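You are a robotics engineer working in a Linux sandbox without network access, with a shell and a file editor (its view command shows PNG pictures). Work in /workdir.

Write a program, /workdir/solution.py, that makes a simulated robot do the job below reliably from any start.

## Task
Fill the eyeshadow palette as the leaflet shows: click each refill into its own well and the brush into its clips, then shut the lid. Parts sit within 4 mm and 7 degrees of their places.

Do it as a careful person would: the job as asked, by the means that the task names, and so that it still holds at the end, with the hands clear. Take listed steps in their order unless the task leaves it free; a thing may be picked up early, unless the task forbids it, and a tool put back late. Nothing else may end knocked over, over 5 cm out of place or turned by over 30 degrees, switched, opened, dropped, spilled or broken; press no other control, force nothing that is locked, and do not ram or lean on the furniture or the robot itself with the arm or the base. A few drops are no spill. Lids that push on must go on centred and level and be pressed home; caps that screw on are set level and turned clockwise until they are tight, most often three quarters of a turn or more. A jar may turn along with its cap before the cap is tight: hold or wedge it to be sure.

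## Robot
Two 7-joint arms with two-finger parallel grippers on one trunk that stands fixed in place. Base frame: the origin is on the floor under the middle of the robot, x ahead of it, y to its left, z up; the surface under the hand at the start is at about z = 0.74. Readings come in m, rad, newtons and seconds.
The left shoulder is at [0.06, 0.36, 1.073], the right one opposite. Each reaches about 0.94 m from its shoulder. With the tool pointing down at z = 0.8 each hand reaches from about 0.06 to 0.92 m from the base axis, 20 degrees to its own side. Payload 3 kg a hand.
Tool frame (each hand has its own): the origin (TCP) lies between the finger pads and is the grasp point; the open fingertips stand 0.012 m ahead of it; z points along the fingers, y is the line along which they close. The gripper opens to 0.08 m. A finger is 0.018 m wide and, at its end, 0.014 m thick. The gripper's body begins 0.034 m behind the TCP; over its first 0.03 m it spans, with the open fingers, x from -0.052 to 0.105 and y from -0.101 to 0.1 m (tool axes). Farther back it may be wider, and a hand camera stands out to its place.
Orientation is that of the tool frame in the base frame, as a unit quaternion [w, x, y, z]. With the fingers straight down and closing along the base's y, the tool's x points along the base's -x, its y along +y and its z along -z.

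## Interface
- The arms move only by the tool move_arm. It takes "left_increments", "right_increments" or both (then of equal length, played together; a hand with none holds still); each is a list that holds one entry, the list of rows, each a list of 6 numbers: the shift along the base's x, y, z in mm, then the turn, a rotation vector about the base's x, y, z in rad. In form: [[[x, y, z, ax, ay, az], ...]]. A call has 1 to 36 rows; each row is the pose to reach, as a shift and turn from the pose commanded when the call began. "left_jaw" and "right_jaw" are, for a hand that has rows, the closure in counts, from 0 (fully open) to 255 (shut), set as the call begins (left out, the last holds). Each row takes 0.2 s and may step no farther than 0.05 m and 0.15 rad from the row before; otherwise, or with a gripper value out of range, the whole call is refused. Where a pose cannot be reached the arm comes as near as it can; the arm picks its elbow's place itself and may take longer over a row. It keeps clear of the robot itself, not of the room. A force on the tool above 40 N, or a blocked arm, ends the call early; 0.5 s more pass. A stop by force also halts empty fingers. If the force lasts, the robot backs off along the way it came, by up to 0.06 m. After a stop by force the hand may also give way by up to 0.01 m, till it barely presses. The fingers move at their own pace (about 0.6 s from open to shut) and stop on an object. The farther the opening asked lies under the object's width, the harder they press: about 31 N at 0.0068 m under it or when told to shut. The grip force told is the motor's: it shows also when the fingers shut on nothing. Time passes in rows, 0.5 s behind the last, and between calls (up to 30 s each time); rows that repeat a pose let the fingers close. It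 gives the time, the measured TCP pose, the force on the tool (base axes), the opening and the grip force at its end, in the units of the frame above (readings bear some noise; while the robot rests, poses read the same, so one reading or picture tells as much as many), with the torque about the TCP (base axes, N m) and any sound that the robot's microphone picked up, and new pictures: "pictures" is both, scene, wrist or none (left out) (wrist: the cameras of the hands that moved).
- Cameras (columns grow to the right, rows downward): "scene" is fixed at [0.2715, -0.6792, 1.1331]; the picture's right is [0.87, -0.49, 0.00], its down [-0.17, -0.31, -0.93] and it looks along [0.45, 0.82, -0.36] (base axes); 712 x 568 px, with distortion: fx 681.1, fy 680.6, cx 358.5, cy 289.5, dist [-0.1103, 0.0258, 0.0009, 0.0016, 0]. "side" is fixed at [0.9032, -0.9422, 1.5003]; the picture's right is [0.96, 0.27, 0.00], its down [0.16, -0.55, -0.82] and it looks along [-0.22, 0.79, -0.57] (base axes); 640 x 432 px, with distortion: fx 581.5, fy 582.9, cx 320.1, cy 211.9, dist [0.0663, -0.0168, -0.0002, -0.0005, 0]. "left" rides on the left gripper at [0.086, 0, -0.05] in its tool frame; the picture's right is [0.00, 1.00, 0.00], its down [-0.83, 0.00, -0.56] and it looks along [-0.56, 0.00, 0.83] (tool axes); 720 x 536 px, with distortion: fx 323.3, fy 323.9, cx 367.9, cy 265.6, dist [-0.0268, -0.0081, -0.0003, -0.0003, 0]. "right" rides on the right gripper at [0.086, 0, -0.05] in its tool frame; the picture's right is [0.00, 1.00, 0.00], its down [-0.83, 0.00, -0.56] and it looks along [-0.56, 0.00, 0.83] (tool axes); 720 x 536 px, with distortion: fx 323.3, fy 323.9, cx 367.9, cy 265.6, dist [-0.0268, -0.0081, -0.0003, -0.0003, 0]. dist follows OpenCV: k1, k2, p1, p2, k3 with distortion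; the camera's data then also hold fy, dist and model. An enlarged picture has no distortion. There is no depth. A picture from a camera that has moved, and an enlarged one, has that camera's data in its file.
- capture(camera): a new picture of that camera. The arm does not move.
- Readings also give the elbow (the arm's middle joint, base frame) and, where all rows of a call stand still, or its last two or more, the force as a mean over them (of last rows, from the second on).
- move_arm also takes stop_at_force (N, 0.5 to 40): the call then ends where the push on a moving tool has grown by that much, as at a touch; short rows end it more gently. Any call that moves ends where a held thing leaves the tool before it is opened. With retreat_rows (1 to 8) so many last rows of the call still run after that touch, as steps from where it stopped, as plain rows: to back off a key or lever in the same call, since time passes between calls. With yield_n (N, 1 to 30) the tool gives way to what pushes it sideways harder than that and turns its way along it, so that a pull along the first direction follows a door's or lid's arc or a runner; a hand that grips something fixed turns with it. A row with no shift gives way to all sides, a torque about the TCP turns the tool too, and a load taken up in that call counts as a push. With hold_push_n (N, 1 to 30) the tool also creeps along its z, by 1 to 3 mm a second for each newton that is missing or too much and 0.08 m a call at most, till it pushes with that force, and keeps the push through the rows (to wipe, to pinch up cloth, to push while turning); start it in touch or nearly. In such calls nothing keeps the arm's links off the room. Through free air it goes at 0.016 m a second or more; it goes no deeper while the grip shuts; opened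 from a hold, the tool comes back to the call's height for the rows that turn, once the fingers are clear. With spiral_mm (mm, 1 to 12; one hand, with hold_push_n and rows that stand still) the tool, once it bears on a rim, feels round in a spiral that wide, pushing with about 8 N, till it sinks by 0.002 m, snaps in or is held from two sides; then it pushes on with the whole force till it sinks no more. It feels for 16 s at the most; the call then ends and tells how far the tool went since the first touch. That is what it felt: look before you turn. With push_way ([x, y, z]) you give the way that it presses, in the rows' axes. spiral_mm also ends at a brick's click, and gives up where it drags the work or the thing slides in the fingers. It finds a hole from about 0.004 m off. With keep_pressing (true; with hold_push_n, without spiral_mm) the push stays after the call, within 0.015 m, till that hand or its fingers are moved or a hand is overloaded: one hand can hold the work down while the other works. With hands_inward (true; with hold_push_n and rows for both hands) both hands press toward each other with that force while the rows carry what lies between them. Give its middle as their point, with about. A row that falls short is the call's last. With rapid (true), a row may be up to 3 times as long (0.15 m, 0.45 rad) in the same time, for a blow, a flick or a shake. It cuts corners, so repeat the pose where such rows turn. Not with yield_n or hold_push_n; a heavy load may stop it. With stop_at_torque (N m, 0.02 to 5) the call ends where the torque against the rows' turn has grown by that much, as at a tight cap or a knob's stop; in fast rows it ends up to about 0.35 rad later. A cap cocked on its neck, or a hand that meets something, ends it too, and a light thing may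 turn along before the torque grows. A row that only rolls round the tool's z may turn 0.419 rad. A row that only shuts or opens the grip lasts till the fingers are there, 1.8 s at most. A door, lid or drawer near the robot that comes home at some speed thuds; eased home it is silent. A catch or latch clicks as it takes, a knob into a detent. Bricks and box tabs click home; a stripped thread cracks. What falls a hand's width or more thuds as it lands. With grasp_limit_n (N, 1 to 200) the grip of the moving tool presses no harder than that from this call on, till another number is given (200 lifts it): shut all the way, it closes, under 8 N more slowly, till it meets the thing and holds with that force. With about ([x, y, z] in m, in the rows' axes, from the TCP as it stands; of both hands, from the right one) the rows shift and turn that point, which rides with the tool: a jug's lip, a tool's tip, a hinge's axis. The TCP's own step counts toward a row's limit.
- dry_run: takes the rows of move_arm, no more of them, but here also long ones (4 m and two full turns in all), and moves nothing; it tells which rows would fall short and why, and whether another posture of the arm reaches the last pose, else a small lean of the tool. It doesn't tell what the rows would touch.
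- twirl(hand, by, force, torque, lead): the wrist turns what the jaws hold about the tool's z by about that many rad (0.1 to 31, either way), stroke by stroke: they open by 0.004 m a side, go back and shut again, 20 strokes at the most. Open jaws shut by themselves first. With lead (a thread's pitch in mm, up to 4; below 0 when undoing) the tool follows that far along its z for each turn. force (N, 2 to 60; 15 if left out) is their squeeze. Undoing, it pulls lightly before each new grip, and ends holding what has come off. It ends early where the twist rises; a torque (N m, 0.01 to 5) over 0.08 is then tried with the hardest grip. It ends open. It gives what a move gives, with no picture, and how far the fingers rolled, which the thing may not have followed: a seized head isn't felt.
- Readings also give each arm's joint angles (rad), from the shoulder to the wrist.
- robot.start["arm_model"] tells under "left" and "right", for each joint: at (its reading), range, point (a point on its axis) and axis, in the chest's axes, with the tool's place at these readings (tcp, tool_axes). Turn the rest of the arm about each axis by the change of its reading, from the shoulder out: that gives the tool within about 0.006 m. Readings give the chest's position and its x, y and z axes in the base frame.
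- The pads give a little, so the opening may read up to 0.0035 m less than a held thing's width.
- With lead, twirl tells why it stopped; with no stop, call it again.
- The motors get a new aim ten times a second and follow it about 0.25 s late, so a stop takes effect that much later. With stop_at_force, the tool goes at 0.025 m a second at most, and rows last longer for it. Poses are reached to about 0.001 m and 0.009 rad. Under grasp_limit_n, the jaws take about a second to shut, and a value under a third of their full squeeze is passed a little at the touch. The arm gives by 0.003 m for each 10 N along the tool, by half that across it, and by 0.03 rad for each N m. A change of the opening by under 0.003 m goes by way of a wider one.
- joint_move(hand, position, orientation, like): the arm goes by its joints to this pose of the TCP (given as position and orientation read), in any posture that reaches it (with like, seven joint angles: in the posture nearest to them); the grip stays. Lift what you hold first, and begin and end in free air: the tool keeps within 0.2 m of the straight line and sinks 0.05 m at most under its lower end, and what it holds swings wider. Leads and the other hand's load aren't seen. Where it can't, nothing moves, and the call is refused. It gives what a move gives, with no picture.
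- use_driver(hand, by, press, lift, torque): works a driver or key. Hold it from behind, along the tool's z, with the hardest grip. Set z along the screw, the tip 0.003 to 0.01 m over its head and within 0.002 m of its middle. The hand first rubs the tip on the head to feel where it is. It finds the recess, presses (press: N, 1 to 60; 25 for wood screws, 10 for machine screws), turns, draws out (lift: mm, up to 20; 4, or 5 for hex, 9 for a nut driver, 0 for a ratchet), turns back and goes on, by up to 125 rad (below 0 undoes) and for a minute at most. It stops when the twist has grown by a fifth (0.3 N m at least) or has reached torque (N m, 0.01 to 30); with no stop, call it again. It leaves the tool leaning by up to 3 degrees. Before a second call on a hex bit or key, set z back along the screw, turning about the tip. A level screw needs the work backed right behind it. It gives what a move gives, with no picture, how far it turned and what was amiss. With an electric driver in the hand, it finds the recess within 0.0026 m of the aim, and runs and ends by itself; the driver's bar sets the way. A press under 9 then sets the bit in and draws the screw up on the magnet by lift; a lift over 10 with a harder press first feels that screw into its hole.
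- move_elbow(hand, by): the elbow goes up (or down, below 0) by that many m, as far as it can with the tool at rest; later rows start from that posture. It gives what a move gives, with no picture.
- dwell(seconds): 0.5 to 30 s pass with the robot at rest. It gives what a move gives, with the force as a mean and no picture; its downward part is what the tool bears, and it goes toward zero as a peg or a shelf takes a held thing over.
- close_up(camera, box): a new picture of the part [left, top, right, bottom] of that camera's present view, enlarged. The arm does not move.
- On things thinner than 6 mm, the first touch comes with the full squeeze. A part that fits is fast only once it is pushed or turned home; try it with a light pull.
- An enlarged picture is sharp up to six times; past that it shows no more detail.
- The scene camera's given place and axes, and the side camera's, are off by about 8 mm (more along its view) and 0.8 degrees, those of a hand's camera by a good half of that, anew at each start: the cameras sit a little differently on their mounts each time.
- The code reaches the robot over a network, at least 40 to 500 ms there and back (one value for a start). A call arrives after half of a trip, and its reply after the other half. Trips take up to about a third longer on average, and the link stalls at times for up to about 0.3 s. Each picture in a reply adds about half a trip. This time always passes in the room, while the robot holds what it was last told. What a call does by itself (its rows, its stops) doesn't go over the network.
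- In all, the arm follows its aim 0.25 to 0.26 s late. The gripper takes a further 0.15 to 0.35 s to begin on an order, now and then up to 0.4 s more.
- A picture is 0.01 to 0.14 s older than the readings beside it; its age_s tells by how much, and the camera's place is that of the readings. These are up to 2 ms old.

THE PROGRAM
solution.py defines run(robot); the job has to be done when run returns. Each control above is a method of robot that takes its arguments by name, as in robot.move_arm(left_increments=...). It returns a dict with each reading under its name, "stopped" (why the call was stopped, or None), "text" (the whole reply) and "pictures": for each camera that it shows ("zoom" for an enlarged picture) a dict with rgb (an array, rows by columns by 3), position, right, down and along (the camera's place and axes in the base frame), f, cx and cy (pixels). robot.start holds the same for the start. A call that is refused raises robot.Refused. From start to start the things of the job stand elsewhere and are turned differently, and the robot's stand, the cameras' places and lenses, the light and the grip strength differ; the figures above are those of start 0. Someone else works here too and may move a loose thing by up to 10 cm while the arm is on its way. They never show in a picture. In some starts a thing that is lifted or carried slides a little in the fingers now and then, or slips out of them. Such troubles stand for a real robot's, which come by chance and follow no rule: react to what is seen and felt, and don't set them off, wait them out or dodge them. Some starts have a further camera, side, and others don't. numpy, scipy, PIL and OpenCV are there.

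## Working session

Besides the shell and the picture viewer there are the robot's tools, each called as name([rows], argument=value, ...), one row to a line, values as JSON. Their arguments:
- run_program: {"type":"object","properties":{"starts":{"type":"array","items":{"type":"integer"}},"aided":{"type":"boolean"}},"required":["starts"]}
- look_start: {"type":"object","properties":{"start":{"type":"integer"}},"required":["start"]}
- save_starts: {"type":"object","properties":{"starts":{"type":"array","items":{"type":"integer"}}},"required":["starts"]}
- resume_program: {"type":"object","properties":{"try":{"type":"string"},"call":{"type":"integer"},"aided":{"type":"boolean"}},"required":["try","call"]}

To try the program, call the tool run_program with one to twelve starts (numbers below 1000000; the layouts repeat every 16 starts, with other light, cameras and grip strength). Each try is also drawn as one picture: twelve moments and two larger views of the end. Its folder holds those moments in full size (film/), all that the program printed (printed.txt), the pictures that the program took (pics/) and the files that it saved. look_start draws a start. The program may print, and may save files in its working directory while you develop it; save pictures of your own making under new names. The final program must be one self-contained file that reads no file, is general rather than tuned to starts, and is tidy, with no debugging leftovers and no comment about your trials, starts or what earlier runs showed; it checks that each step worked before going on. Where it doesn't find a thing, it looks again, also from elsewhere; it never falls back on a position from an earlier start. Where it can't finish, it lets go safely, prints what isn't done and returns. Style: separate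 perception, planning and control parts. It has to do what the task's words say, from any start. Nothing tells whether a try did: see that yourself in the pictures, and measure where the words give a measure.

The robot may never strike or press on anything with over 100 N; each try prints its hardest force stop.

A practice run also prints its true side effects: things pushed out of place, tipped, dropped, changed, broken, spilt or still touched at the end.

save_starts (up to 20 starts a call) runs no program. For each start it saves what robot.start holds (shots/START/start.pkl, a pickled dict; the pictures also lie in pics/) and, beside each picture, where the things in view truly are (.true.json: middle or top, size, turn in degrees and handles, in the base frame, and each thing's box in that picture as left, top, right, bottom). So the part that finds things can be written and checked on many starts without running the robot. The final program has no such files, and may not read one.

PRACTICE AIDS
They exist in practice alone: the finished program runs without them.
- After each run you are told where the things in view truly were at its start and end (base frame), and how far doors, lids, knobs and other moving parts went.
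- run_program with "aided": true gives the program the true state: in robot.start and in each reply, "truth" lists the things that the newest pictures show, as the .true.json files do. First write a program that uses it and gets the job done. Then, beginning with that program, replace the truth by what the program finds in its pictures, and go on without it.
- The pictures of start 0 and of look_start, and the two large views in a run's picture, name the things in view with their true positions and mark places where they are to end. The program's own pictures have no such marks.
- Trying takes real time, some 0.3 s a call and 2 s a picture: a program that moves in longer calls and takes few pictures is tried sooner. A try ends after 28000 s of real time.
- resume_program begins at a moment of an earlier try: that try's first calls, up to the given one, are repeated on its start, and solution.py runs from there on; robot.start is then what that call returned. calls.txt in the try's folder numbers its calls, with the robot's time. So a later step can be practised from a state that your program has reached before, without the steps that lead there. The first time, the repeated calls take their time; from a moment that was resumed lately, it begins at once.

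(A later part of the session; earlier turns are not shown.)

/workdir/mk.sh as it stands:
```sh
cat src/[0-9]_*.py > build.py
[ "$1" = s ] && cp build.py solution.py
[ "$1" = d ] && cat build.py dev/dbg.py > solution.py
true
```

```bash
cd /workdir; cat dev/dbg.py; sh mk.sh d
```

```text
# ---- development hooks
import pickle, traceback
np.set_printoptions(precision=2, suppress=True, linewidth=170)
DBG = dict(n=0, job=None, truth={})
import builtins
import sys
def print(*a):
    if sys.exc_info()[0] not in (None, Setback) and not str(a[0]).startswith('hook'): a = (*a, traceback.format_exc())
    with open('log.txt', 'a') as f: builtins.print(*a, file=f)
    if str(a[0]).startswith(('not done', 'the palette')): builtins.print(*a)
def _wrap(cls, name, after=None, before=None):
    orig = getattr(cls, name)
    def f(self, *a, **k):
        try: before and before(self, *a, **k)
        except Exception as e: print('hook', name, repr(e))
        r = orig(self, *a, **k)
        try: after and after(self, r, *a, **k)
        except Exception as e: print('hook', name, repr(e))
        return r
    setattr(cls, name, f)
def _call(link, reply, control, **k):
    DBG['n'] += 1
    for t in reply.get('truth') or []: DBG['truth'][t['name'].replace(' eyeshadow refill', '').replace('eyeshadow ', '')] = t
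    extra = [l for l in reply['text'].split('\n') if l.startswith('heard') or control != 'move_elbow' and ('short' in l or 'note' in l)]
    if reply.get('stopped') and 'as much as was asked' not in reply['stopped'] or extra: print('   call', DBG['n'], control, str(reply.get('stopped'))[:100].replace('the force on the tool changed by as much as was asked','F'), [e[:100] for e in extra])
    for h in HANDS:
        q = link.readings[h + '_joint angles']
        if (h + '_increments' in k or k.get('hand') == h) and (abs(np.sin(q[1]) * np.sin(q[2])) > .4 or q[5] < .1 or link.readings[h + '_elbow'][1] > .46): print('   twist', DBG['n'], control[5:], h, np.array(q), np.array(link.readings[h + '_position']), np.array(link.readings[h + '_elbow']))
    for cam, pic in (reply.get('pictures') or {}).items():
        j = DBG['job']; w = j.world
        info = {k2: v for k2, v in pic.items() if k2 != 'rgb'}; info['png'] = cv2.imencode('.png', pic['rgb'])[1]
        pickle.dump(dict(pic=info, hand=k['camera'], reading={a: b for a, b in link.readings.items() if a not in ('pictures', 'arm_model')}, truth=dict(DBG['truth']),
                         cams={h: (a.camera.mount, a.camera.white) for h, a in j.arms.items()}, held=j.held,
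                         world=dict(table=w.table, wall=w.wall, case=w.case, leaflet=w.leaflet, boards=[tuple(b) for b in w.boards], loose=dict(w.loose), seated=list(w.seated))),
                    open(f"v{DBG['n']:03d}.pkl", 'wb'))
_wrap(Link, 'call', _call)
def _init(self, r, *a): DBG['job'] = self
_wrap(Job, '__init__', _init)
def _p(T): return 'None' if T is None else f"{(origin(T)*1000).round(1)} tilt {np.degrees(angle_between(T[:3,2],UP)):.1f} yaw {np.degrees(yaw_of(T)):.0f}"
_wrap(Job, 'examine', lambda s, r, n, spots, *a, **k: print(' examine', DBG['n'], n, len(spots), _p(s.world.loose.get(n)), DBG['truth'].get(n, {}).get('centre', '')))
_wrap(Job, 'calibrate_cameras', lambda s, r: print(' calib', _p(s.world.case), round(s.world.wall, 2), [(a.camera.mount[:3, 3] * 1000).round(1) for a in s.arms.values()]))
def _g(grip): g = inverse(grip); return f"grip{(grip[:3,3]*1000).round(1)} p{np.degrees(np.arcsin(-g[0,2] if abs(g[0,0])>abs(g[1,0]) else -g[1,2])):.1f}"
_wrap(Job, 'pick', lambda s, r, n, o: print('  held w', s.arm.opening, _p(s.world.loose[n])), lambda s, n, o: print(' pick', DBG['n'], n, o.hand, _g(o.grip), o.stance, round(o.cost, 2)))
def _aim(s, o, n, near):
    miss = inverse(tools_at(o.stance)[0] @ o.grip) @ s.arm.tool @ o.grip
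    print('  aim', DBG['n'], _g(o.grip), 'miss', (miss[:3, 3] * 1000).round(2), np.degrees(rotation_vector(miss[:3, :3])).round(1), 'drop', round(((tools_at(o.stance)[0] @ o.grip)[2, 3] - s.world.seat(n)[2, 3]) * 1000, 1))
_wrap(Job, 'aim_at_seat', _aim)
_wrap(Job, 'click_home', None, lambda s, n: print('  before press', (offset_from_seat(s.world, n)[0] * 1000).round(2), round(offset_from_seat(s.world, n)[1] * 57.3, 1)))
_wrap(Arm, 'press', lambda s, r, *a: print('  press', r, s.stance[2].round(4), s.link.readings[s.hand + '_force']))
_wrap(Job, 'lay_down', None, lambda s, o: print(' lay', DBG['n'], len(o)))
_wrap(Job, 'shove', lambda s, r, n, p: print('  shoved to', DBG['n'], _p(s.world.loose[n])), lambda s, n, p: print(' shove', DBG['n'], n, _p(s.world.loose[n]), *p))
_wrap(Arm, 'drag', lambda s, r, c: print('  dragged', c * 1000, s.stance * 1000, s.link.readings[s.hand + '_force'], s.link.readings['text'][:120].replace('\n', ' ')))
_wrap(Job, 'check_case', lambda s, r, n: print(' case', DBG['n'], _p(s.world.case), DBG['truth'].get('palette case', {}).get('centre')))
_wrap(Arm, 'unwind', lambda s, r: abs(s.joints[2]) > .15 and print('   untwisted', s.hand, np.array(s.joints)), lambda s: s.stalls and print('   UNWIND', s.hand, np.array(s.joints)))
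_wrap(Job, 'begin_stroke', lambda s, r, *a: print(' stroke', DBG['n'], r.hand, round(r.cost, 2), r.stances[0], r.stances[-1]))
_wrap(Job, 'sweep', lambda s, r, *a: print('  swept', DBG['n'], s.arm.stance * 1000, s.link.readings[s.busy + '_force'], s.arm.opening, s.link.readings[s.busy + '_gripper_force']))
_wrap(Job, 'descend', lambda s, r, st: r or print('   met', (s.arm.stance - st) * 1000, s.link.readings[s.busy + '_force'], s.link.readings[s.busy + '_torque']))
_ul = Arm.unload
def _unload(s):
    z = s.stance[2]; play = s.play; f = []
    def p(*a, **k):
        r = play(*a, **k); f.append(s.link.readings.get(s.hand + '_mean force', [0, 0, 0])[2]); return r
    s.play = p
    try: _ul(s)
    finally: del s.play
    print('  unload', DBG['job'].held is not None, f, round((s.stance[2] - z) * 1000, 1))
Arm.unload = _unload
_chm = case_has_moved
def case_has_moved(view, case, filled, screens):
    r = _chm(view, case, filled, screens)
    print('  watch', DBG['n'], sum(len(e.points) for e in case_edges(view, case, filled, screens)), round(fit_case(view, case, filled, screens)[1], 2), r)
    return r
_run = run
def run(robot):
    try: _run(robot)
    except Exception: print('CRASH', traceback.format_exc()); builtins.print('crashed')
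```

run_program(starts=[87])

```text
start 87: the program ran to its end; ended at 724 s after 344 calls; force stops 0; side effects: none; picture: runs/032_start87/film.png
truly, at the start (base frame, m): palette case middle [0.631, 0.095, 0.751], turned 15.0 degrees; cream eyeshadow refill middle [0.539, 0.235, 0.747], turned -56.0 degrees; pink eyeshadow refill middle [0.729, -0.233, 0.747], turned 43.0 degrees; purple eyeshadow refill middle [0.758, 0.177, 0.747], turned 81.0 degrees; orange eyeshadow refill middle [0.654, 0.322, 0.756], turned -109.0 degrees; brown eyeshadow refill middle [0.82, 0.348, 0.747], turned -126.0 degrees; teal eyeshadow refill middle [0.736, -0.036, 0.747], turned -161.0 degrees; eyeshadow brush middle [0.574, -0.211, 0.754], turned -161.0 degrees; palette lid middle [0.603, 0.199, 0.797], turned to 125.0 degrees (shut 0.0, open 125.0); refill board middle [0.675, 0.342, 0.744], turned -90.0 degrees; brush board middle [0.579, -0.139, 0.75], turned -74.0 degrees
truly, at the end (base frame, m): palette case middle [0.631, 0.094, 0.751], turned 15.0 degrees; cream eyeshadow refill middle [0.58, 0.115, 0.756], turned 15.0 degrees; pink eyeshadow refill middle [0.622, 0.126, 0.756], turned 15.0 degrees; purple eyeshadow refill middle [0.665, 0.138, 0.756], turned -165.0 degrees; orange eyeshadow refill middle [0.592, 0.068, 0.756], turned -75.0 degrees; brown eyeshadow refill middle [0.635, 0.08, 0.756], turned -165.0 degrees; teal eyeshadow refill middle [0.677, 0.091, 0.756], turned -75.0 degrees; eyeshadow brush middle [0.643, 0.051, 0.761], turned -165.0 degrees; refill board middle [0.675, 0.342, 0.744], turned -90.0 degrees; brush board middle [0.579, -0.139, 0.75], turned -74.0 degrees; palette lid middle [0.631, 0.094, 0.767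], turned to -0.0 degrees (shut 0.0, open 125.0)
truly, parts that move: palette lid turns from 0 (shut) to 125 (open) degrees: 125 at the start, -0 to 125 on the way, -0 at the end
the palette is filled and shut
```

```bash
cd /workdir; cut -c1-200 runs/032_start87/log.txt | grep -v "^  aim\|unload"; echo; awk 'NR>=150 && NR<=235' runs/031_start87/calls.txt | tr '\n' ';'
```

```text
   untwisted right [-0.04 -0.87 -0.16  2.83  0.07  1.   -1.09]
   twist 15 arm left [ 0.25  0.1   0.13  2.67 -0.27 -0.03  0.22] [0.5  0.15 0.89] [0.17 0.32 1.38]
   twist 30 arm left [ 0.33 -0.97 -0.51  2.83 -0.31  1.03 -0.79] [0.38 0.4  1.08] [-0.14  0.47  1.31]
 calib [631.1  94.3 753.3] tilt 0.0 yaw 105 0.68 [array([-2. ,  1.5, -5.8]), array([-5.2,  1.3,  3.7])]
 examine 46 pink 1 [ 730.4 -232.6  745.3] tilt 0.3 yaw 133 
 examine 51 brush 3 [ 574.1 -211.2  753. ] tilt 0.1 yaw 19 
 examine 54 teal 1 [735.4 -34.5 745.3] tilt 0.6 yaw 19 
 examine 57 purple 1 [757.9 178.1 745.7] tilt 0.4 yaw -8 
 examine 62 cream 3 [538.8 234.7 746.3] tilt 0.2 yaw -55 
   twist 65 arm right [ 0.79 -1.29 -0.85  2.77 -0.78  1.3  -0.39] [ 0.38 -0.4   1.08] [-0.1  -0.61  1.21]
 examine 68 orange 1 [654.7 320.8 755.9] tilt 0.5 yaw -109 
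 examine 70 brown 2 [821.6 346.8 746.7] tilt 0.3 yaw 54 
done: finding the things
 pick 70 purple left grip[-1.3  0.  16.7] p16.0 [ 0.75  0.18  0.76 -0.04 -0.27 -3.29] 1.04
  watch 75 210 0.99 False
  held w 0.0308 [757.5 176.8 746.2] tilt 0.5 yaw -9
  before press [-0.44 -0.48  0.69] 0.2
   call 102 move_arm stopped in row 6 (left hand): F; the commanded p ['heard: snap']
  press True 0.7762 [0.3, 0.0, -0.1]
done: putting in the purple
 pick 103 pink right grip[ 0.   0.  14.8] p-0.0 [ 0.73 -0.23  0.76  0.   -0.    2.33] 0.39
  watch 110 210 0.81 False
  held w 0.0309 [ 728.7 -232.1  745.3] tilt 0.3 yaw 133
  before press [ 1.15 -0.14  0.64] 0.2
   call 129 move_arm stopped in row 6 (right hand): F; the commanded  ['heard: snap']
  press True 0.7761 [-0.1, -0.5, 0.2]
done: putting in the pink
   twist 134 arm left [-1.88 -1.11  2.34  1.42  0.01  1.66 -0.83] [0.56 0.1  0.84] [0.21 0.08 1.16]
  watch 136 163 0.69 False
   twist 137 arm left [-1.95 -0.97  2.46  1.55 -0.13  1.58 -0.74] [0.55 0.13 0.84] [0.22 0.1  1.2 ]
 stroke 137 left 0.09 [ 0.55  0.13  0.84  1.01  0.27 -1.31] [ 0.54  0.19  0.83  0.34  0.09 -1.31]
  swept 138 [  534.9    186.4    829.6    342.46    88.81 -1313.  ] [-0.2, -0.7, -0.8] 0.0158 0.0
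   twist 142 arm left [-1.96 -1.04  2.46  1.43 -0.09  1.65 -0.76] [0.56 0.1  0.84] [0.23 0.1  1.18]
setback: the lid does not give way
   twist 143 arm left [-1.87 -0.75  2.31  1.34 -0.26  1.97 -0.94] [0.56 0.1  1.08] [0.19 0.13 1.27]
   twist 147 arm left [-2.43  1.23  2.33  2.78 -0.71  1.25 -0.46] [0.38 0.4  1.08] [-0.11  0.59  1.24]
   twist 148 elbow left [-2.82  0.97  2.64  2.82 -0.3   1.04 -0.8 ] [0.38 0.4  1.08] [-0.14  0.47  1.31]
  watch 153 180 0.75 False
 stroke 154 left 0.09 [ 0.55  0.13  0.85  0.85  0.22 -1.31] [ 0.54  0.19  0.83  0.17  0.04 -1.31]
  swept 155 [  535.3    187.2    831.5    177.71    40.06 -1314.33] [-0.6, 0.1, 0.8] 0.0165 0.1
  swept 157 [  551.     126.2    846.5    844.14   222.95 -1312.6 ] [-1.4, 0.9, 0.2] 0.0021 11.6
 pick 159 cream left grip[ 0.  0. 10.] p-0.0 [ 0.54  0.23  0.76 -0.   -0.   -0.97] 0.18
  watch 163 180 0.79 False
  held w 0.0311 [539.8 233.6 747.4] tilt 0.2 yaw -55
 lay 169 1
 examine 178 cream 1 [419.8 179.7 747.1] tilt 0.0 yaw -60 
  watch 182 212 0.8 False
 stroke 183 right 0.09 [0.55 0.13 0.84 1.01 0.27 1.83] [0.54 0.19 0.83 0.34 0.09 1.83]
  swept 184 [ 535.8   185.8   830.7   331.09   89.45 1824.14] [0.3, 0.2, 0.1] 0.0164 0.1
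  swept 185 [ 551.3   127.3   846.6  1019.85  270.17 1835.14] [-0.2, 0.1, -0.8] 0.0164 0.2
 pick 187 cream right grip[ 0.   0.  14.8] p-0.0 [0.42 0.18 0.76 0.   0.   0.52] 0.41
   twist 189 arm right [ 1.55  0.83 -0.63  1.78  0.69  0.76  0.05] [0.42 0.18 0.8 ] [ 0.11 -0.08  1.24]
  watch 191 212 0.78 False
  held w 0.0312 [418.8 180.7 746.2] tilt 0.2 yaw -60
  before press [0.09 0.22 1.31] 0.3
   call 213 move_arm stopped in row 6 (right hand): F; the commanded  ['heard: snap']
  press True 0.7755 [1.0, -0.9, -0.3]
done: putting in the cream
 pick 214 teal right grip[ 0.  0. 10.] p-0.0 [ 0.74 -0.03  0.76  0.   -0.01  0.33] 0.21
  watch 217 214 0.8 False
  held w 0.0312 [737.3 -35.4 745.6] tilt 0.3 yaw 19
  before press [1.   0.36 0.05] 0.0
   call 243 move_arm None ['heard: snap']
  press True 0.7754 [0.2, -0.3, -0.7]
done: putting in the teal
 pick 245 brown left grip[ 0.   0.  14.8] p-0.0 [ 0.82  0.35  0.76  0.   -0.   -0.63] 0.43
   untwisted right [-0.04 -0.87 -0.16  2.84  0.07  0.99 -1.09]
  watch 249 163 0.74 False
  held w 0.0312 [821.7 347.1 747.1] tilt 0.2 yaw 54
setback: the brown slipped out of the fingers
 examine 258 brown 1 [825.3 348.4 746.4] tilt 0.4 yaw -40 
 pick 258 brown left grip[ 0.   0.  14.8] p-0.0 [ 0.83  0.35  0.76 -0.    0.01 -0.71] 1.08
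  watch 260 163 0.74 False
  held w 0.0309 [824.7 348.1 747.2] tilt 0.1 yaw -40
  before press [-0.48 -0.06  0.97] 0.5
   call 280 move_arm stopped in row 8 (left hand): F; the commanded p ['heard: snap']
  press True 0.7755 [-0.2, 0.5, 0.1]
done: putting in the brown
 pick 281 orange left grip[ 0.   0.  14.8] p-0.0 [ 0.65  0.32  0.77  0.01  0.   -1.89] 0.43
  watch 285 156 0.82 False
  held w 0.0309 [653.6 320.2 755.3] tilt 0.4 yaw -108
  before press [-0.7  -0.22  0.59] 0.2
   call 305 move_arm stopped in row 10 (left hand): F; the commanded  ['heard: snap']
  press True 0.7754 [-0.8, 0.5, 0.3]
done: putting in the orange
 pick 306 brush left grip[0. 0. 9.] p-0.0 [ 0.57 -0.21  0.76  0.   -0.    0.33] 0.79
  watch 309 0 0.0 False
  held w 0.0099 [ 576.3 -211.1  753.1] tilt 0.8 yaw 19
  before press [ 1.28  0.77 -0.04] 0.1
   call 327 move_arm stopped in row 5 (left hand): F; the commanded p ['heard: snap']
  press True 0.7788 [0.1, 0.0, 1.3]
done: putting in the brush
 case 330 [631.9  93.7 754.4] tilt 0.3 yaw 105 None
  watch 335 153 0.76 False
 stroke 336 left 0.0 [ 0.59  0.25  0.82  0.   -0.   -1.3 ] [ 0.64  0.05  0.78  0.   -0.   -1.3 ]
   call 339 move_arm None ['heard: click']
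  swept 339 [  644.      49.1    790.2     -2.8     -0.37 -1307.  ] [-0.2, 0.2, -0.3] 0.0001 21.8
  press True 0.7832 [-0.2, 0.0, 0.2]
done: shutting the lid
the palette is filled and shut

150 325.7 s close_up;151 328.4 s move_arm;152 330.2 s move_arm;153 332.0 s move_arm;154 334.7 s move_arm;155 338.7 s move_arm;156 338.9 s close_up;157 339.3 s close_up;158 341.4 s move_arm;159 344.1 s move_arm;160 345.4 s move_arm;161 346.9 s move_arm;162 349.6 s move_arm;163 355.7 s move_arm;164 355.9 s close_up;165 357.6 s move_arm;166 359.9 s move_arm;167 360.2 s close_up;168 361.7 s move_arm;169 361.9 s close_up;170 363.4 s move_arm;171 364.5 s move_arm;172 366.0 s move_arm;173 368.8 s move_arm;174 368.9 s close_up;175 370.8 s move_arm;176 372.6 s move_arm;177 374.5 s move_arm;178 377.2 s move_arm;179 386.9 s move_arm;180 389.8 s move_arm;181 392.7 s move_arm;182 393.0 s close_up;183 396.9 s move_arm;184 400.7 s move_arm;185 402.9 s move_arm;186 404.6 s move_arm;187 405.9 s move_arm;188 410.8 s move_arm;189 417.4 s move_arm;190 417.6 s close_up;191 421.8 s move_arm;192 425.5 s move_arm;193 427.7 s move_arm;194 431.7 s move_arm;195 433.2 s move_arm;196 435.5 s move_arm;197 437.1 s move_arm;198 440.7 s move_arm;199 442.6 s move_arm;200 442.8 s close_up;201 443.2 s close_up;202 445.1 s move_arm;203 447.8 s move_arm;204 449.1 s move_arm;205 451.1 s move_arm;206 453.9 s move_arm;207 456.7 s move_arm;208 458.6 s move_arm;209 461.8 s move_arm;210 463.1 s move_arm;211 464.3 s move_arm;212 465.8 s move_arm;213 468.5 s move_arm;214 469.9 s move_arm;215 470.2 s close_up;216 473.8 s move_arm;217 476.9 s move_arm;218 480.0 s move_arm;219 480.2 s close_up;220 484.2 s move_arm;221 487.9 s move_arm;222 491.8 s move_arm;223 492.9 s move_arm;224 495.4 s move_arm;225 498.7 s move_arm;226 502.0 s move_arm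;227 503.4 s move_elbow;228 503.6 s close_up;229 504.0 s close_up;230 506.0 s move_arm;231 508.6 s move_arm;232 509.9 s move_arm;233 511.9 s move_arm;234 514.6 s move_arm;235 517.2 s move_arm;
```

```bash
cd /workdir; sh mk.sh s; cmp solution.py dev/solution_031_clean.py && echo same
```

```text
same
```

run_program(starts=[88,89,90,91,92,93,94,95])

```text
start 88: the program ran to its end; ended at 1092 s after 470 calls; force stops 0; side effects: none; picture: runs/033_start88/film.png
truly, at the start (base frame, m): palette case middle [0.68, 0.078, 0.751], turned 99.0 degrees; cream eyeshadow refill middle [0.732, 0.424, 0.756], turned 73.0 degrees; pink eyeshadow refill middle [0.751, -0.191, 0.753], turned -90.0 degrees; purple eyeshadow refill middle [0.565, 0.336, 0.747], turned -77.0 degrees; orange eyeshadow refill middle [0.757, 0.261, 0.756], turned 127.0 degrees; brown eyeshadow refill middle [0.561, 0.155, 0.747], turned -113.0 degrees; teal eyeshadow refill middle [0.61, -0.064, 0.753], turned 83.0 degrees; eyeshadow brush middle [0.591, -0.203, 0.754], turned -14.0 degrees; brush board middle [0.672, -0.152, 0.75], turned -104.0 degrees; palette lid middle [0.574, 0.06, 0.797], turned to 125.0 degrees (shut 0.0, open 125.0); refill board middle [0.696, 0.327, 0.744], turned -90.0 degrees
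truly, at the end (base frame, m): palette case middle [0.654, 0.081, 0.751], turned 120.0 degrees; cream eyeshadow refill middle [0.647, 0.026, 0.756], turned 30.0 degrees; pink eyeshadow refill middle [0.625, 0.064, 0.756], turned -60.0 degrees; purple eyeshadow refill middle [0.603, 0.102, 0.756], turned -60.0 degrees; orange eyeshadow refill middle [0.689, 0.051, 0.756], turned 120.0 degrees; brown eyeshadow refill middle [0.667, 0.089, 0.756], turned -149.0 degrees; teal eyeshadow refill middle [0.644, 0.127, 0.756], turned 30.0 degrees; eyeshadow brush middle [0.692, 0.104, 0.761], turned -60.0 degrees; brush board middle [0.673, -0.151, 0.75], turned -104.0 degrees; refill board middle [0.696, 0.327, 0.744], turned -90.0 degrees; palette lid middle [0.654, 0.081, 0.767], turned to -0.0 degrees (shut 0.0, open 125.0)
truly, parts that move: palette lid turns from 0 (shut) to 125 (open) degrees: 125 at the start, -0 to 125 on the way, -0 at the end
done: finding the things
setback: the purple is no longer where it was
done: putting in the purple
done: putting in the pink
done: putting in the cream
setback: the left arm was stopped: stopped in row 8 (left hand): the held thing left the tool; the commanded pose is now the measured one
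setback: the teal is no longer where it was
setback: the teal was not found
setback: the case is no longer where it was
done: putting in the teal
done: putting in the brown
done: putting in the orange
done: putting in the brush
done: shutting the lid
the palette is filled and shut

start 89: the program ran to its end; ended at 516 s after 271 calls; force stops 0; side effects: none; picture: runs/033_start89/film.png
truly, at the start (base frame, m): palette case middle [0.708, 0.015, 0.751], turned -91.0 degrees; cream eyeshadow refill middle [0.594, -0.147, 0.747], turned -134.0 degrees; pink eyeshadow refill middle [0.511, -0.13, 0.747], turned 79.0 degrees; purple eyeshadow refill middle [0.706, 0.333, 0.756], turned 156.0 degrees; orange eyeshadow refill middle [0.759, 0.145, 0.752], turned -48.0 degrees; brown eyeshadow refill middle [0.597, 0.084, 0.747], turned -10.0 degrees; teal eyeshadow refill middle [0.697, -0.167, 0.756], turned 11.0 degrees; eyeshadow brush middle [0.74, -0.294, 0.754], turned 98.0 degrees; refill board middle [0.704, 0.258, 0.744], turned -112.0 degrees; palette lid middle [0.816, 0.013, 0.797], turned to 125.0 degrees (shut 0.0, open 125.0); brush board middle [0.737, -0.263, 0.75], turned -92.0 degrees; palette leaflet middle [0.94, 0.123, 0.873], turned -95.0 degrees
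truly, at the end (base frame, m): palette case middle [0.713, 0.015, 0.751], turned -92.0 degrees; cream eyeshadow refill middle [0.747, 0.058, 0.756], turned -92.0 degrees; pink eyeshadow refill middle [0.746, 0.014, 0.756], turned 88.0 degrees; purple eyeshadow refill middle [0.744, -0.03, 0.756], turned 178.0 degrees; orange eyeshadow refill middle [0.699, 0.059, 0.756], turned -93.0 degrees; brown eyeshadow refill middle [0.698, 0.015, 0.756], turned -2.0 degrees; teal eyeshadow refill middle [0.696, -0.029, 0.756], turned -1.0 degrees; eyeshadow brush middle [0.668, 0.016, 0.761], turned 89.0 degrees; refill board middle [0.704, 0.258, 0.744], turned -112.0 degrees; palette lid middle [0.712, 0.015, 0.767], turned to -0.0 degrees (shut 0.0, open 125.0); brush board middle [0.737, -0.263, 0.75], turned -92.0 degrees; palette leaflet middle [0.94, 0.123, 0.873], turned -95.0 degrees
truly, parts that move: palette lid turns from 0 (shut) to 125 (open) degrees: 125 at the start, -0 to 125 on the way, -0 at the end; pink gift box right side turns from 90 (shut) to 0 (open) degrees: -0 at the start, -0 to -0 on the way, -0 at the end; pink gift box right back ear turns from 90 (shut) to 0 (open) degrees: 0 at the start, 0 to 0 on the way, 0 at the end; pink gift box right lid wing turns from 90 (shut) to 0 (open) degrees: 0 at the start, 0 to 0 on the way, 0 at the end; pink gift box back wall turns from 90 (shut) to 0 (open) degrees: -0 at the start, -0 to -0 on the way, -0 at the end; pink gift box lid turns from 90 (shut) to 0 (open) degrees: 0 at the start, 0 to 0 on the way, 0 at the end; pink gift box lid flap turns from 90 (shut) to 0 (open) degrees: 0 at the start, 0 to 0 on the way, 0 at the end
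done: finding the things
done: putting in the purple
done: putting in the pink
done: putting in the cream
done: putting in the teal
done: putting in the brown
done: putting in the orange
done: putting in the brush
done: shutting the lid
the palette is filled and shut

start 90: the program ran to its end; ended at 607 s after 270 calls; force stops 0; side effects: none; picture: runs/033_start90/film.png
truly, at the start (base frame, m): palette case middle [0.63, -0.009, 0.751], turned -88.0 degrees; cream eyeshadow refill middle [0.601, 0.294, 0.747], turned -93.0 degrees; pink eyeshadow refill middle [0.575, -0.255, 0.747], turned 125.0 degrees; purple eyeshadow refill middle [0.592, 0.2, 0.752], turned 71.0 degrees; orange eyeshadow refill middle [0.767, 0.294, 0.755], turned -169.0 degrees; brown eyeshadow refill middle [0.704, 0.323, 0.752], turned -41.0 degrees; teal eyeshadow refill middle [0.768, -0.191, 0.747], turned 100.0 degrees; eyeshadow brush middle [0.679, -0.116, 0.745], turned -178.0 degrees; refill board middle [0.685, 0.209, 0.744], turned -104.0 degrees; brush board middle [0.673, -0.265, 0.75], turned -90.0 degrees; palette lid middle [0.738, -0.006, 0.797], turned to 125.0 degrees (shut 0.0, open 125.0)
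truly, at the end (base frame, m): palette case middle [0.63, -0.007, 0.751], turned -89.0 degrees; cream eyeshadow refill middle [0.662, 0.037, 0.756], turned -89.0 degrees; pink eyeshadow refill middle [0.663, -0.007, 0.756], turned 91.0 degrees; purple eyeshadow refill middle [0.663, -0.051, 0.756], turned 91.0 degrees; orange eyeshadow refill middle [0.614, 0.036, 0.756], turned -179.0 degrees; brown eyeshadow refill middle [0.615, -0.008, 0.756], turned 1.0 degrees; teal eyeshadow refill middle [0.615, -0.052, 0.756], turned 90.0 degrees; eyeshadow brush middle [0.585, -0.008, 0.761], turned -89.0 degrees; refill board middle [0.685, 0.209, 0.744], turned -104.0 degrees; brush board middle [0.673, -0.265, 0.75], turned -90.0 degrees; palette lid middle [0.629, -0.007, 0.767], turned to -0.0 degrees (shut 0.0, open 125.0)
truly, parts that move: palette lid turns from 0 (shut) to 125 (open) degrees: 125 at the start, -0 to 125 on the way, -0 at the end
done: finding the things
done: putting in the purple
done: putting in the pink
done: putting in the cream
done: putting in the teal
done: putting in the brown
done: putting in the orange
done: putting in the brush
done: shutting the lid
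the palette is filled and shut

start 91: the program ran to its end; ended at 491 s after 266 calls; force stops 0; side effects: none; picture: runs/033_start91/film.png
truly, at the start (base frame, m): palette case middle [0.547, 0.043, 0.751], turned 168.0 degrees; cream eyeshadow refill middle [0.73, 0.17, 0.747], turned -100.0 degrees; pink eyeshadow refill middle [0.668, 0.093, 0.747], turned -121.0 degrees; purple eyeshadow refill middle [0.715, 0.391, 0.756], turned -166.0 degrees; orange eyeshadow refill middle [0.656, 0.229, 0.756], turned 87.0 degrees; brown eyeshadow refill middle [0.489, 0.231, 0.747], turned -10.0 degrees; teal eyeshadow refill middle [0.606, -0.256, 0.754], turned 129.0 degrees; eyeshadow brush middle [0.74, -0.036, 0.746], turned 161.0 degrees; brush board middle [0.687, -0.208, 0.75], turned -89.0 degrees; palette lid middle [0.525, -0.062, 0.797], turned to 125.0 degrees (shut 0.0, open 125.0); refill board middle [0.688, 0.319, 0.744], turned -86.0 degrees; palette leaflet middle [0.897, 0.029, 0.873], turned -86.0 degrees
truly, at the end (base frame, m): palette case middle [0.547, 0.043, 0.751], turned 168.0 degrees; cream eyeshadow refill middle [0.584, 0.002, 0.756], turned 169.0 degrees; pink eyeshadow refill middle [0.541, 0.011, 0.756], turned -102.0 degrees; purple eyeshadow refill middle [0.498, 0.02, 0.756], turned 168.0 degrees; orange eyeshadow refill middle [0.594, 0.049, 0.756], turned 78.0 degrees; brown eyeshadow refill middle [0.551, 0.058, 0.756], turned -12.0 degrees; teal eyeshadow refill middle [0.508, 0.067, 0.756], turned 168.0 degrees; eyeshadow brush middle [0.557, 0.087, 0.761], turned 168.0 degrees; brush board middle [0.687, -0.208, 0.75], turned -89.0 degrees; palette lid middle [0.547, 0.043, 0.767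], turned to -0.0 degrees (shut 0.0, open 125.0); refill board middle [0.688, 0.319, 0.744], turned -86.0 degrees; palette leaflet middle [0.897, 0.029, 0.873], turned -86.0 degrees
truly, parts that move: palette lid turns from 0 (shut) to 125 (open) degrees: 125 at the start, -0 to 125 on the way, -0 at the end
done: finding the things
done: putting in the purple
done: putting in the pink
done: putting in the cream
done: putting in the teal
done: putting in the brown
done: putting in the orange
done: putting in the brush
done: shutting the lid
the palette is filled and shut

start 92: the program ran to its end; ended at 568 s after 282 calls; force stops 0; side effects: none; picture: runs/033_start92/film.png
truly, at the start (base frame, m): palette case middle [0.628, 0.199, 0.751], turned -159.0 degrees; cream eyeshadow refill middle [0.697, 0.368, 0.756], turned 124.0 degrees; pink eyeshadow refill middle [0.646, -0.088, 0.756], turned -139.0 degrees; purple eyeshadow refill middle [0.778, 0.488, 0.752], turned -82.0 degrees; orange eyeshadow refill middle [0.563, 0.073, 0.747], turned -75.0 degrees; brown eyeshadow refill middle [0.482, 0.333, 0.747], turned 72.0 degrees; teal eyeshadow refill middle [0.736, -0.096, 0.756], turned 65.0 degrees; eyeshadow brush middle [0.548, -0.148, 0.748], turned 34.0 degrees; palette lid middle [0.666, 0.099, 0.797], turned to 125.0 degrees (shut 0.0, open 125.0); brush board middle [0.662, -0.081, 0.75], turned -71.0 degrees; refill board middle [0.681, 0.423, 0.744], turned -97.0 degrees; palette leaflet middle [0.894, 0.211, 0.873], turned -94.0 degrees
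truly, at the end (base frame, m): palette case middle [0.628, 0.199, 0.751], turned -159.0 degrees; cream eyeshadow refill middle [0.681, 0.184, 0.756], turned 111.0 degrees; pink eyeshadow refill middle [0.64, 0.168, 0.756], turned -159.0 degrees; purple eyeshadow refill middle [0.598, 0.152, 0.756], turned -159.0 degrees; orange eyeshadow refill middle [0.663, 0.229, 0.756], turned 21.0 degrees; brown eyeshadow refill middle [0.622, 0.213, 0.756], turned 111.0 degrees; teal eyeshadow refill middle [0.581, 0.197, 0.756], turned 21.0 degrees; eyeshadow brush middle [0.611, 0.241, 0.761], turned 21.0 degrees; palette lid middle [0.628, 0.199, 0.767], turned to -0.0 degrees (shut 0.0, open 125.0); brush board middle [0.662, -0.081, 0.75], turned -71.0 degrees; refill board middle [0.681, 0.423, 0.744], turned -97.0 degrees; palette leaflet middle [0.894, 0.211, 0.873], turned -94.0 degrees
truly, parts that move: palette lid turns from 0 (shut) to 125 (open) degrees: 125 at the start, -0 to 125 on the way, -0 at the end
done: finding the things
done: putting in the purple
done: putting in the pink
done: putting in the cream
done: putting in the teal
done: putting in the brown
done: putting in the orange
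setback: the brush did not snap in
done: putting in the brush
done: shutting the lid
the palette is filled and shut

start 93: the program ran to its end; ended at 597 s after 292 calls; force stops 0; side effects: none; picture: runs/033_start93/film.png
truly, at the start (base frame, m): palette case middle [0.682, -0.038, 0.751], turned 174.0 degrees; cream eyeshadow refill middle [0.869, 0.097, 0.747], turned -82.0 degrees; pink eyeshadow refill middle [0.773, -0.248, 0.756], turned -170.0 degrees; purple eyeshadow refill middle [0.688, 0.163, 0.756], turned -68.0 degrees; orange eyeshadow refill middle [0.827, 0.324, 0.747], turned 127.0 degrees; brown eyeshadow refill middle [0.858, 0.036, 0.747], turned 52.0 degrees; teal eyeshadow refill middle [0.848, -0.38, 0.756], turned 45.0 degrees; eyeshadow brush middle [0.877, -0.206, 0.748], turned -125.0 degrees; palette lid middle [0.67, -0.145, 0.797], turned to 125.0 degrees (shut 0.0, open 125.0); refill board middle [0.721, 0.178, 0.744], turned -90.0 degrees; brush board middle [0.777, -0.305, 0.75], turned -80.0 degrees
truly, at the end (base frame, m): palette case middle [0.682, -0.038, 0.751], turned 174.0 degrees; cream eyeshadow refill middle [0.722, -0.075, 0.756], turned 174.0 degrees; pink eyeshadow refill middle [0.678, -0.071, 0.756], turned 174.0 degrees; purple eyeshadow refill middle [0.635, -0.066, 0.756], turned -96.0 degrees; orange eyeshadow refill middle [0.727, -0.028, 0.756], turned 84.0 degrees; brown eyeshadow refill middle [0.684, -0.023, 0.756], turned 84.0 degrees; teal eyeshadow refill middle [0.64, -0.018, 0.756], turned -7.0 degrees; eyeshadow brush middle [0.687, 0.007, 0.761], turned 174.0 degrees; refill board middle [0.721, 0.178, 0.744], turned -90.0 degrees; brush board middle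 [0.777, -0.305, 0.75], turned -80.0 degrees; palette lid middle [0.682, -0.037, 0.767], turned to -0.0 degrees (shut 0.0, open 125.0)
truly, parts that move: palette lid turns from 0 (shut) to 125 (open) degrees: 125 at the start, -0 to 125 on the way, -0 at the end; pink gift box right back ear turns from 90 (shut) to 0 (open) degrees: 0 at the start, 0 to 0 on the way, 0 at the end; pink gift box right lid wing turns from 90 (shut) to 0 (open) degrees: 0 at the start, 0 to 0 on the way, 0 at the end
done: finding the things
done: putting in the purple
done: putting in the pink
done: putting in the cream
done: putting in the teal
done: putting in the brown
done: putting in the orange
done: putting in the brush
done: shutting the lid
the palette is filled and shut

start 94: the program ran to its end; ended at 549 s after 270 calls; force stops 0; side effects: none; picture: runs/033_start94/film.png
truly, at the start (base frame, m): palette case middle [0.569, 0.096, 0.751], turned 154.0 degrees; cream eyeshadow refill middle [0.569, 0.408, 0.747], turned 117.0 degrees; pink eyeshadow refill middle [0.845, -0.227, 0.747], turned 80.0 degrees; purple eyeshadow refill middle [0.723, 0.074, 0.747], turned -35.0 degrees; orange eyeshadow refill middle [0.751, 0.156, 0.747], turned 81.0 degrees; brown eyeshadow refill middle [0.786, 0.249, 0.747], turned 8.0 degrees; teal eyeshadow refill middle [0.748, -0.22, 0.747], turned 151.0 degrees; eyeshadow brush middle [0.791, 0.072, 0.745], turned -90.0 degrees; palette lid middle [0.521, 0.0, 0.797], turned to 125.0 degrees (shut 0.0, open 125.0); refill board middle [0.673, 0.305, 0.744], turned -90.0 degrees; brush board middle [0.611, -0.175, 0.75], turned -83.0 degrees
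truly, at the end (base frame, m): palette case middle [0.569, 0.096, 0.751], turned 154.0 degrees; cream eyeshadow refill middle [0.593, 0.047, 0.756], turned 154.0 degrees; pink eyeshadow refill middle [0.554, 0.066, 0.756], turned -116.0 degrees; purple eyeshadow refill middle [0.514, 0.086, 0.756], turned -26.0 degrees; orange eyeshadow refill middle [0.615, 0.09, 0.756], turned 64.0 degrees; brown eyeshadow refill middle [0.575, 0.109, 0.756], turned -26.0 degrees; teal eyeshadow refill middle [0.536, 0.129, 0.756], turned 154.0 degrees; eyeshadow brush middle [0.588, 0.136, 0.761], turned -26.0 degrees; palette lid middle [0.569, 0.096, 0.767], turned to -0.0 degrees (shut 0.0, open 125.0); refill board middle [0.673, 0.305, 0.744], turned -90.0 degrees; brush board middle [0.611, -0.175, 0.75], turned -83.0 degrees
truly, parts that move: palette lid turns from 0 (shut) to 125 (open) degrees: 125 at the start, -0 to 125 on the way, -0 at the end
done: finding the things
done: putting in the purple
done: putting in the pink
done: putting in the cream
done: putting in the teal
done: putting in the brown
done: putting in the orange
done: putting in the brush
done: shutting the lid
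the palette is filled and shut

start 95: the program ran to its end; ended at 638 s after 306 calls; force stops 0; side effects: none; picture: runs/033_start95/film.png
truly, at the start (base frame, m): palette case middle [0.706, 0.085, 0.751], turned 18.0 degrees; cream eyeshadow refill middle [0.72, 0.389, 0.756], turned -9.0 degrees; pink eyeshadow refill middle [0.763, -0.17, 0.756], turned -51.0 degrees; purple eyeshadow refill middle [0.627, 0.403, 0.756], turned 123.0 degrees; orange eyeshadow refill middle [0.781, 0.242, 0.747], turned 91.0 degrees; brown eyeshadow refill middle [0.456, 0.356, 0.747], turned 2.0 degrees; teal eyeshadow refill middle [0.564, -0.122, 0.747], turned 159.0 degrees; eyeshadow brush middle [0.668, -0.242, 0.754], turned 148.0 degrees; palette lid middle [0.673, 0.187, 0.797], turned to 125.0 degrees (shut 0.0, open 125.0); refill board middle [0.672, 0.304, 0.744], turned -90.0 degrees; brush board middle [0.713, -0.179, 0.75], turned -86.0 degrees; palette leaflet middle [0.919, 0.114, 0.873], turned -89.0 degrees
truly, at the end (base frame, m): palette case middle [0.706, 0.085, 0.751], turned 18.0 degrees; cream eyeshadow refill middle [0.654, 0.103, 0.756], turned -72.0 degrees; pink eyeshadow refill middle [0.696, 0.116, 0.756], turned 108.0 degrees; purple eyeshadow refill middle [0.738, 0.13, 0.756], turned 108.0 degrees; orange eyeshadow refill middle [0.668, 0.057, 0.756], turned 108.0 degrees; brown eyeshadow refill middle [0.71, 0.071, 0.756], turned 18.0 degrees; teal eyeshadow refill middle [0.752, 0.084, 0.756], turned -162.0 degrees; eyeshadow brush middle [0.719, 0.042, 0.761], turned -162.0 degrees; refill board middle [0.672, 0.304, 0.744], turned -90.0 degrees; palette lid middle [0.706, 0.085, 0.767], turned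 to -0.0 degrees (shut 0.0, open 125.0); brush board middle [0.713, -0.179, 0.75], turned -86.0 degrees; palette leaflet middle [0.919, 0.114, 0.873], turned -89.0 degrees
truly, parts that move: palette lid turns from 0 (shut) to 125 (open) degrees: 125 at the start, -0 to 125 on the way, -0 at the end
done: finding the things
done: putting in the purple
done: putting in the pink
done: putting in the cream
done: putting in the teal
done: putting in the brown
done: putting in the orange
done: putting in the brush
done: shutting the lid
the palette is filled and shut
```

View /workdir/runs/033_start88/film.png

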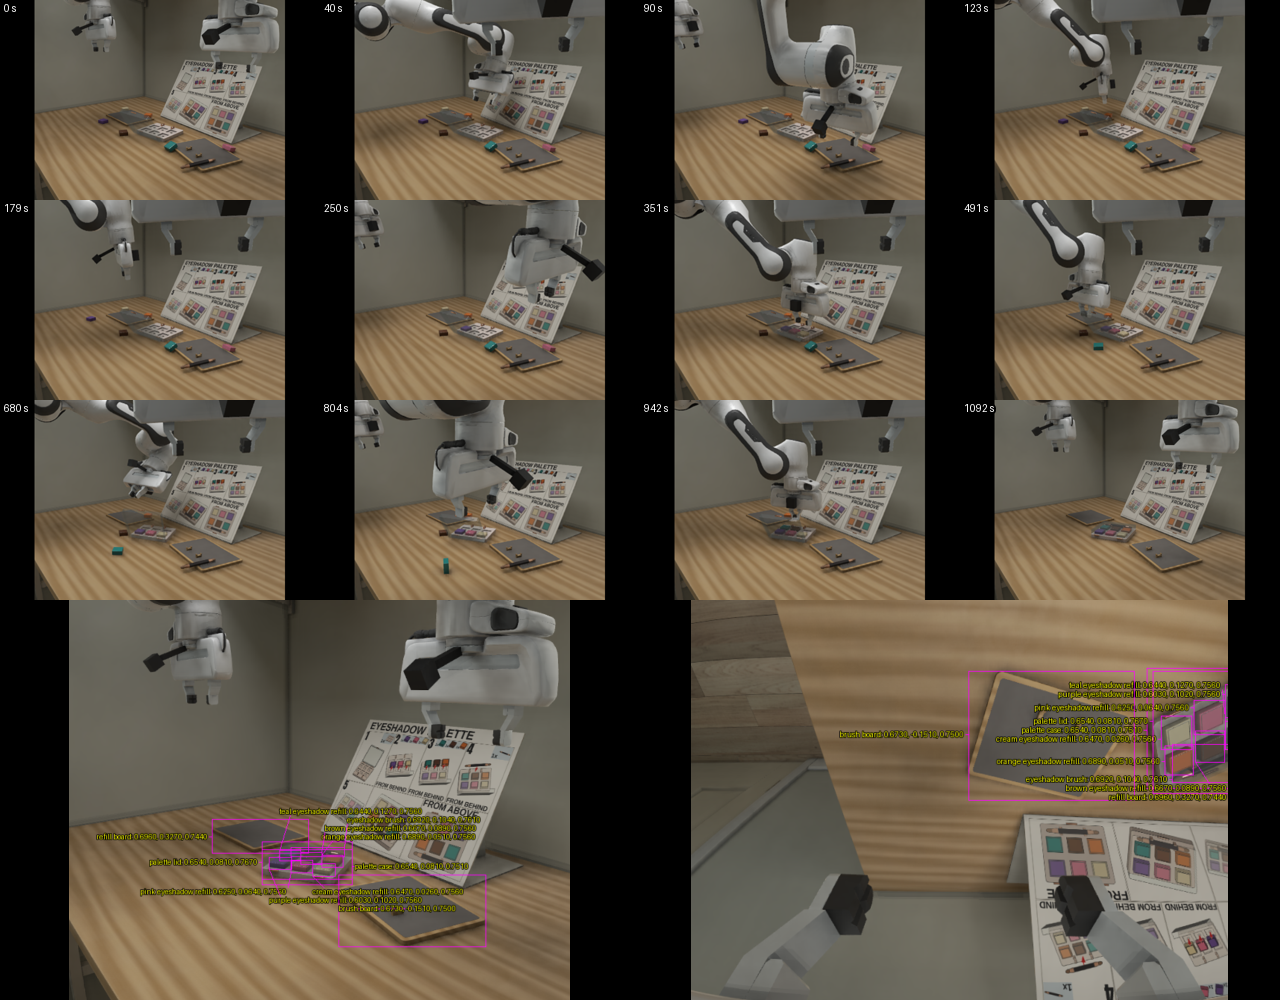

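```bash
cd /workdir; ls runs/033_start88/pics | grep png | tr '\n' ' '; echo; cat /tmp/a.py; awk 'NR>=165 && NR<=350' runs/033_start88/calls.txt | sed 's/move_arm/m/; s/close_up/Z/; s/ s / /' | tr '\n' ';'
```

```text
000_left.png 000_right.png 000_scene.png 000_side.png 004_left.png 006_left.png 010_right.png 013_right.png 017_zoom.png 020_zoom.png 022_zoom.png 025_zoom.png 027_zoom.png 030_zoom.png 032_zoom.png 038_zoom.png 040_zoom.png 043_zoom.png 045_zoom.png 048_zoom.png 051_zoom.png 055_zoom.png 057_zoom.png 060_zoom.png 063_zoom.png 070_zoom.png 072_zoom.png 075_zoom.png 080_zoom.png 081_zoom.png 086_left.png 089_left.png 092_right.png 095_right.png 099_zoom.png 101_zoom.png 108_zoom.png 109_zoom.png 118_zoom.png 121_zoom.png 124_zoom.png 128_zoom.png 140_zoom.png 141_zoom.png 151_zoom.png 155_zoom.png 157_zoom.png 159_zoom.png 161_zoom.png 163_zoom.png 168_zoom.png 178_zoom.png 179_zoom.png 189_zoom.png 192_zoom.png 197_zoom.png 208_zoom.png 209_zoom.png 223_zoom.png 228_zoom.png 231_left.png 233_left.png 238_right.png 240_right.png 244_zoom.png 248_zoom.png 252_zoom.png 264_zoom.png 265_zoom.png 271_left.png 273_left.png 276_right.png 278_right.png 282_zoom.png 286_zoom.png 290_zoom.png 296_left.png 298_left.png 301_right.png 303_right.png 307_zoom.png 309_zoom.png 319_zoom.png 328_zoom.png 333_zoom.png 336_left.png 338_left.png 341_right.png 343_right.png 346_zoom.png 351_zoom.png 365_zoom.png 366_zoom.png 383_zoom.png 393_zoom.png 400_zoom.png 408_zoom.png 409_zoom.png 418_zoom.png 421_zoom.png 423_zoom.png 427_zoom.png 434_zoom.png 435_zoom.png 442_zoom.png 445_zoom.png 447_zoom.png 451_zoom.png 458_zoom.png 459_zoom.png 466_zoom.png 469_zoom.png 473_zoom.png 483_zoom.png 484_zoom.png 493_zoom.png 496_zoom.png 500_zoom.png 508_zoom.png 514_zoom.png 
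import sys; sys.path.insert(0,'/workdir/dev')
from data import *
ims=[]
for r,n in [a.split(':') for a in sys.argv[1:]]:
    v,w,d=dview(f'/workdir/runs/{r}/v{int(n):03d}.pkl'); im=draw(v,[],None,.55,1.4); cv2.putText(im,f'{r} {n}',(3,16),0,.55,(0,255,255),1); ims.append(im)
tile(ims,4)
165 354.5 m;166 357.7 m;167 360.6 m;168 365.0 m;169 368.6 m;170 372.2 m;171 375.9 m;172 377.7 m;173 378.1 Z;174 378.5 Z;175 380.5 m;176 383.2 m;177 384.7 m;178 386.3 m;179 389.1 m;180 390.7 m;181 394.5 m;182 398.3 m;183 402.1 m;184 403.3 move_elbow;185 405.6 m;186 407.4 m;187 407.7 Z;188 412.0 m;189 415.8 m;190 419.6 m;191 419.9 Z;192 422.4 m;193 426.7 m;194 427.1 capture;195 430.9 m;196 431.1 capture;197 435.3 m;198 436.9 move_elbow;199 440.1 m;200 440.4 capture;201 444.0 m;202 444.2 capture;203 451.2 m;204 452.6 move_elbow;205 456.2 m;206 456.5 Z;207 465.1 m;208 468.3 m;209 468.6 Z;210 476.7 m;211 480.6 m;212 482.2 m;213 482.5 Z;214 486.6 m;215 490.6 m;216 493.1 m;217 496.9 m;218 498.3 m;219 500.9 m;220 503.1 m;221 506.7 m;222 510.3 m;223 514.0 m;224 514.3 Z;225 514.7 Z;226 517.1 m;227 520.3 m;228 523.5 m;229 526.8 m;230 527.2 capture;231 529.3 m;232 529.6 capture;233 533.4 m;234 537.2 m;235 537.6 capture;236 539.7 m;237 540.0 capture;238 546.0 m;239 549.5 m;240 549.8 Z;241 559.6 m;242 563.5 m;243 565.7 m;244 566.0 Z;245 569.3 m;246 572.0 m;247 573.2 move_elbow;248 573.5 Z;249 575.6 m;250 579.4 m;251 583.2 m;252 587.1 m;253 587.4 capture;254 591.1 m;255 591.4 capture;256 595.6 m;257 598.8 m;258 599.1 capture;259 602.7 m;260 603.0 capture;261 610.1 m;262 613.7 m;263 614.0 Z;264 621.7 m;265 622.0 Z;266 630.1 m;267 632.2 m;268 634.1 m;269 635.3 m;270 638.1 m;271 641.0 m;272 643.8 m;273 645.9 m;274 646.2 Z;275 655.6 m;276 657.7 m;277 660.5 m;278 662.6 m;279 665.3 m;280 668.1 m;281 670.9 m;282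 672.9 m;283 673.2 Z;284 676.3 m;285 680.2 m;286 681.8 m;287 682.0 Z;288 683.9 m;289 686.9 m;290 687.2 capture;291 689.3 m;292 689.7 capture;293 693.4 m;294 697.2 m;295 697.5 capture;296 699.6 m;297 699.9 capture;298 705.8 m;299 709.6 m;300 709.9 Z;301 720.0 m;302 723.1 m;303 725.1 m;304 725.5 Z;305 729.7 m;306 733.5 m;307 737.3 m;308 738.5 m;309 740.8 m;310 744.5 m;311 748.1 m;312 751.5 m;313 754.9 m;314 756.4 move_elbow;315 760.6 m;316 761.8 move_elbow;317 762.1 Z;318 762.6 Z;319 765.2 m;320 768.0 m;321 769.5 m;322 771.6 m;323 774.4 m;324 776.5 m;325 779.5 m;326 782.5 m;327 784.5 move_elbow;328 786.6 m;329 789.4 m;330 790.8 m;331 792.0 m;332 793.6 m;333 796.4 m;334 798.9 m;335 799.2 Z;336 803.6 m;337 807.2 m;338 812.4 m;339 814.4 m;340 817.2 m;341 819.9 m;342 822.7 m;343 824.5 m;344 824.8 Z;345 827.2 m;346 829.2 m;347 832.0 m;348 834.9 m;349 837.8 m;350 839.5 m;
```

```bash
cd /workdir; cat > /tmp/b.py <<'E'
import sys,cv2,numpy as np
r=sys.argv[1]; ims=[]
for n in sys.argv[2:]:
    im=cv2.imread(f'/workdir/runs/{r}/pics/{n}.png'); im=cv2.resize(im,(400,298)); cv2.putText(im,n,(3,16),0,.55,(0,255,255),1); ims.append(im)
while len(ims)%4: ims.append(ims[0]*0)
cv2.imwrite('/tmp/m.png',np.vstack([np.hstack(ims[i:i+4]) for i in range(0,len(ims),4)]))
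E
python3 /tmp/b.py 033_start88 208_zoom 209_zoom 223_zoom 228_zoom 231_left 244_zoom 248_zoom 252_zoom 264_zoom 265_zoom 271_left 282_zoom 286_zoom 290_zoom 296_left 307_zoom 309_zoom 319_zoom 328_zoom 333_zoom
```

```text
(no output)
```

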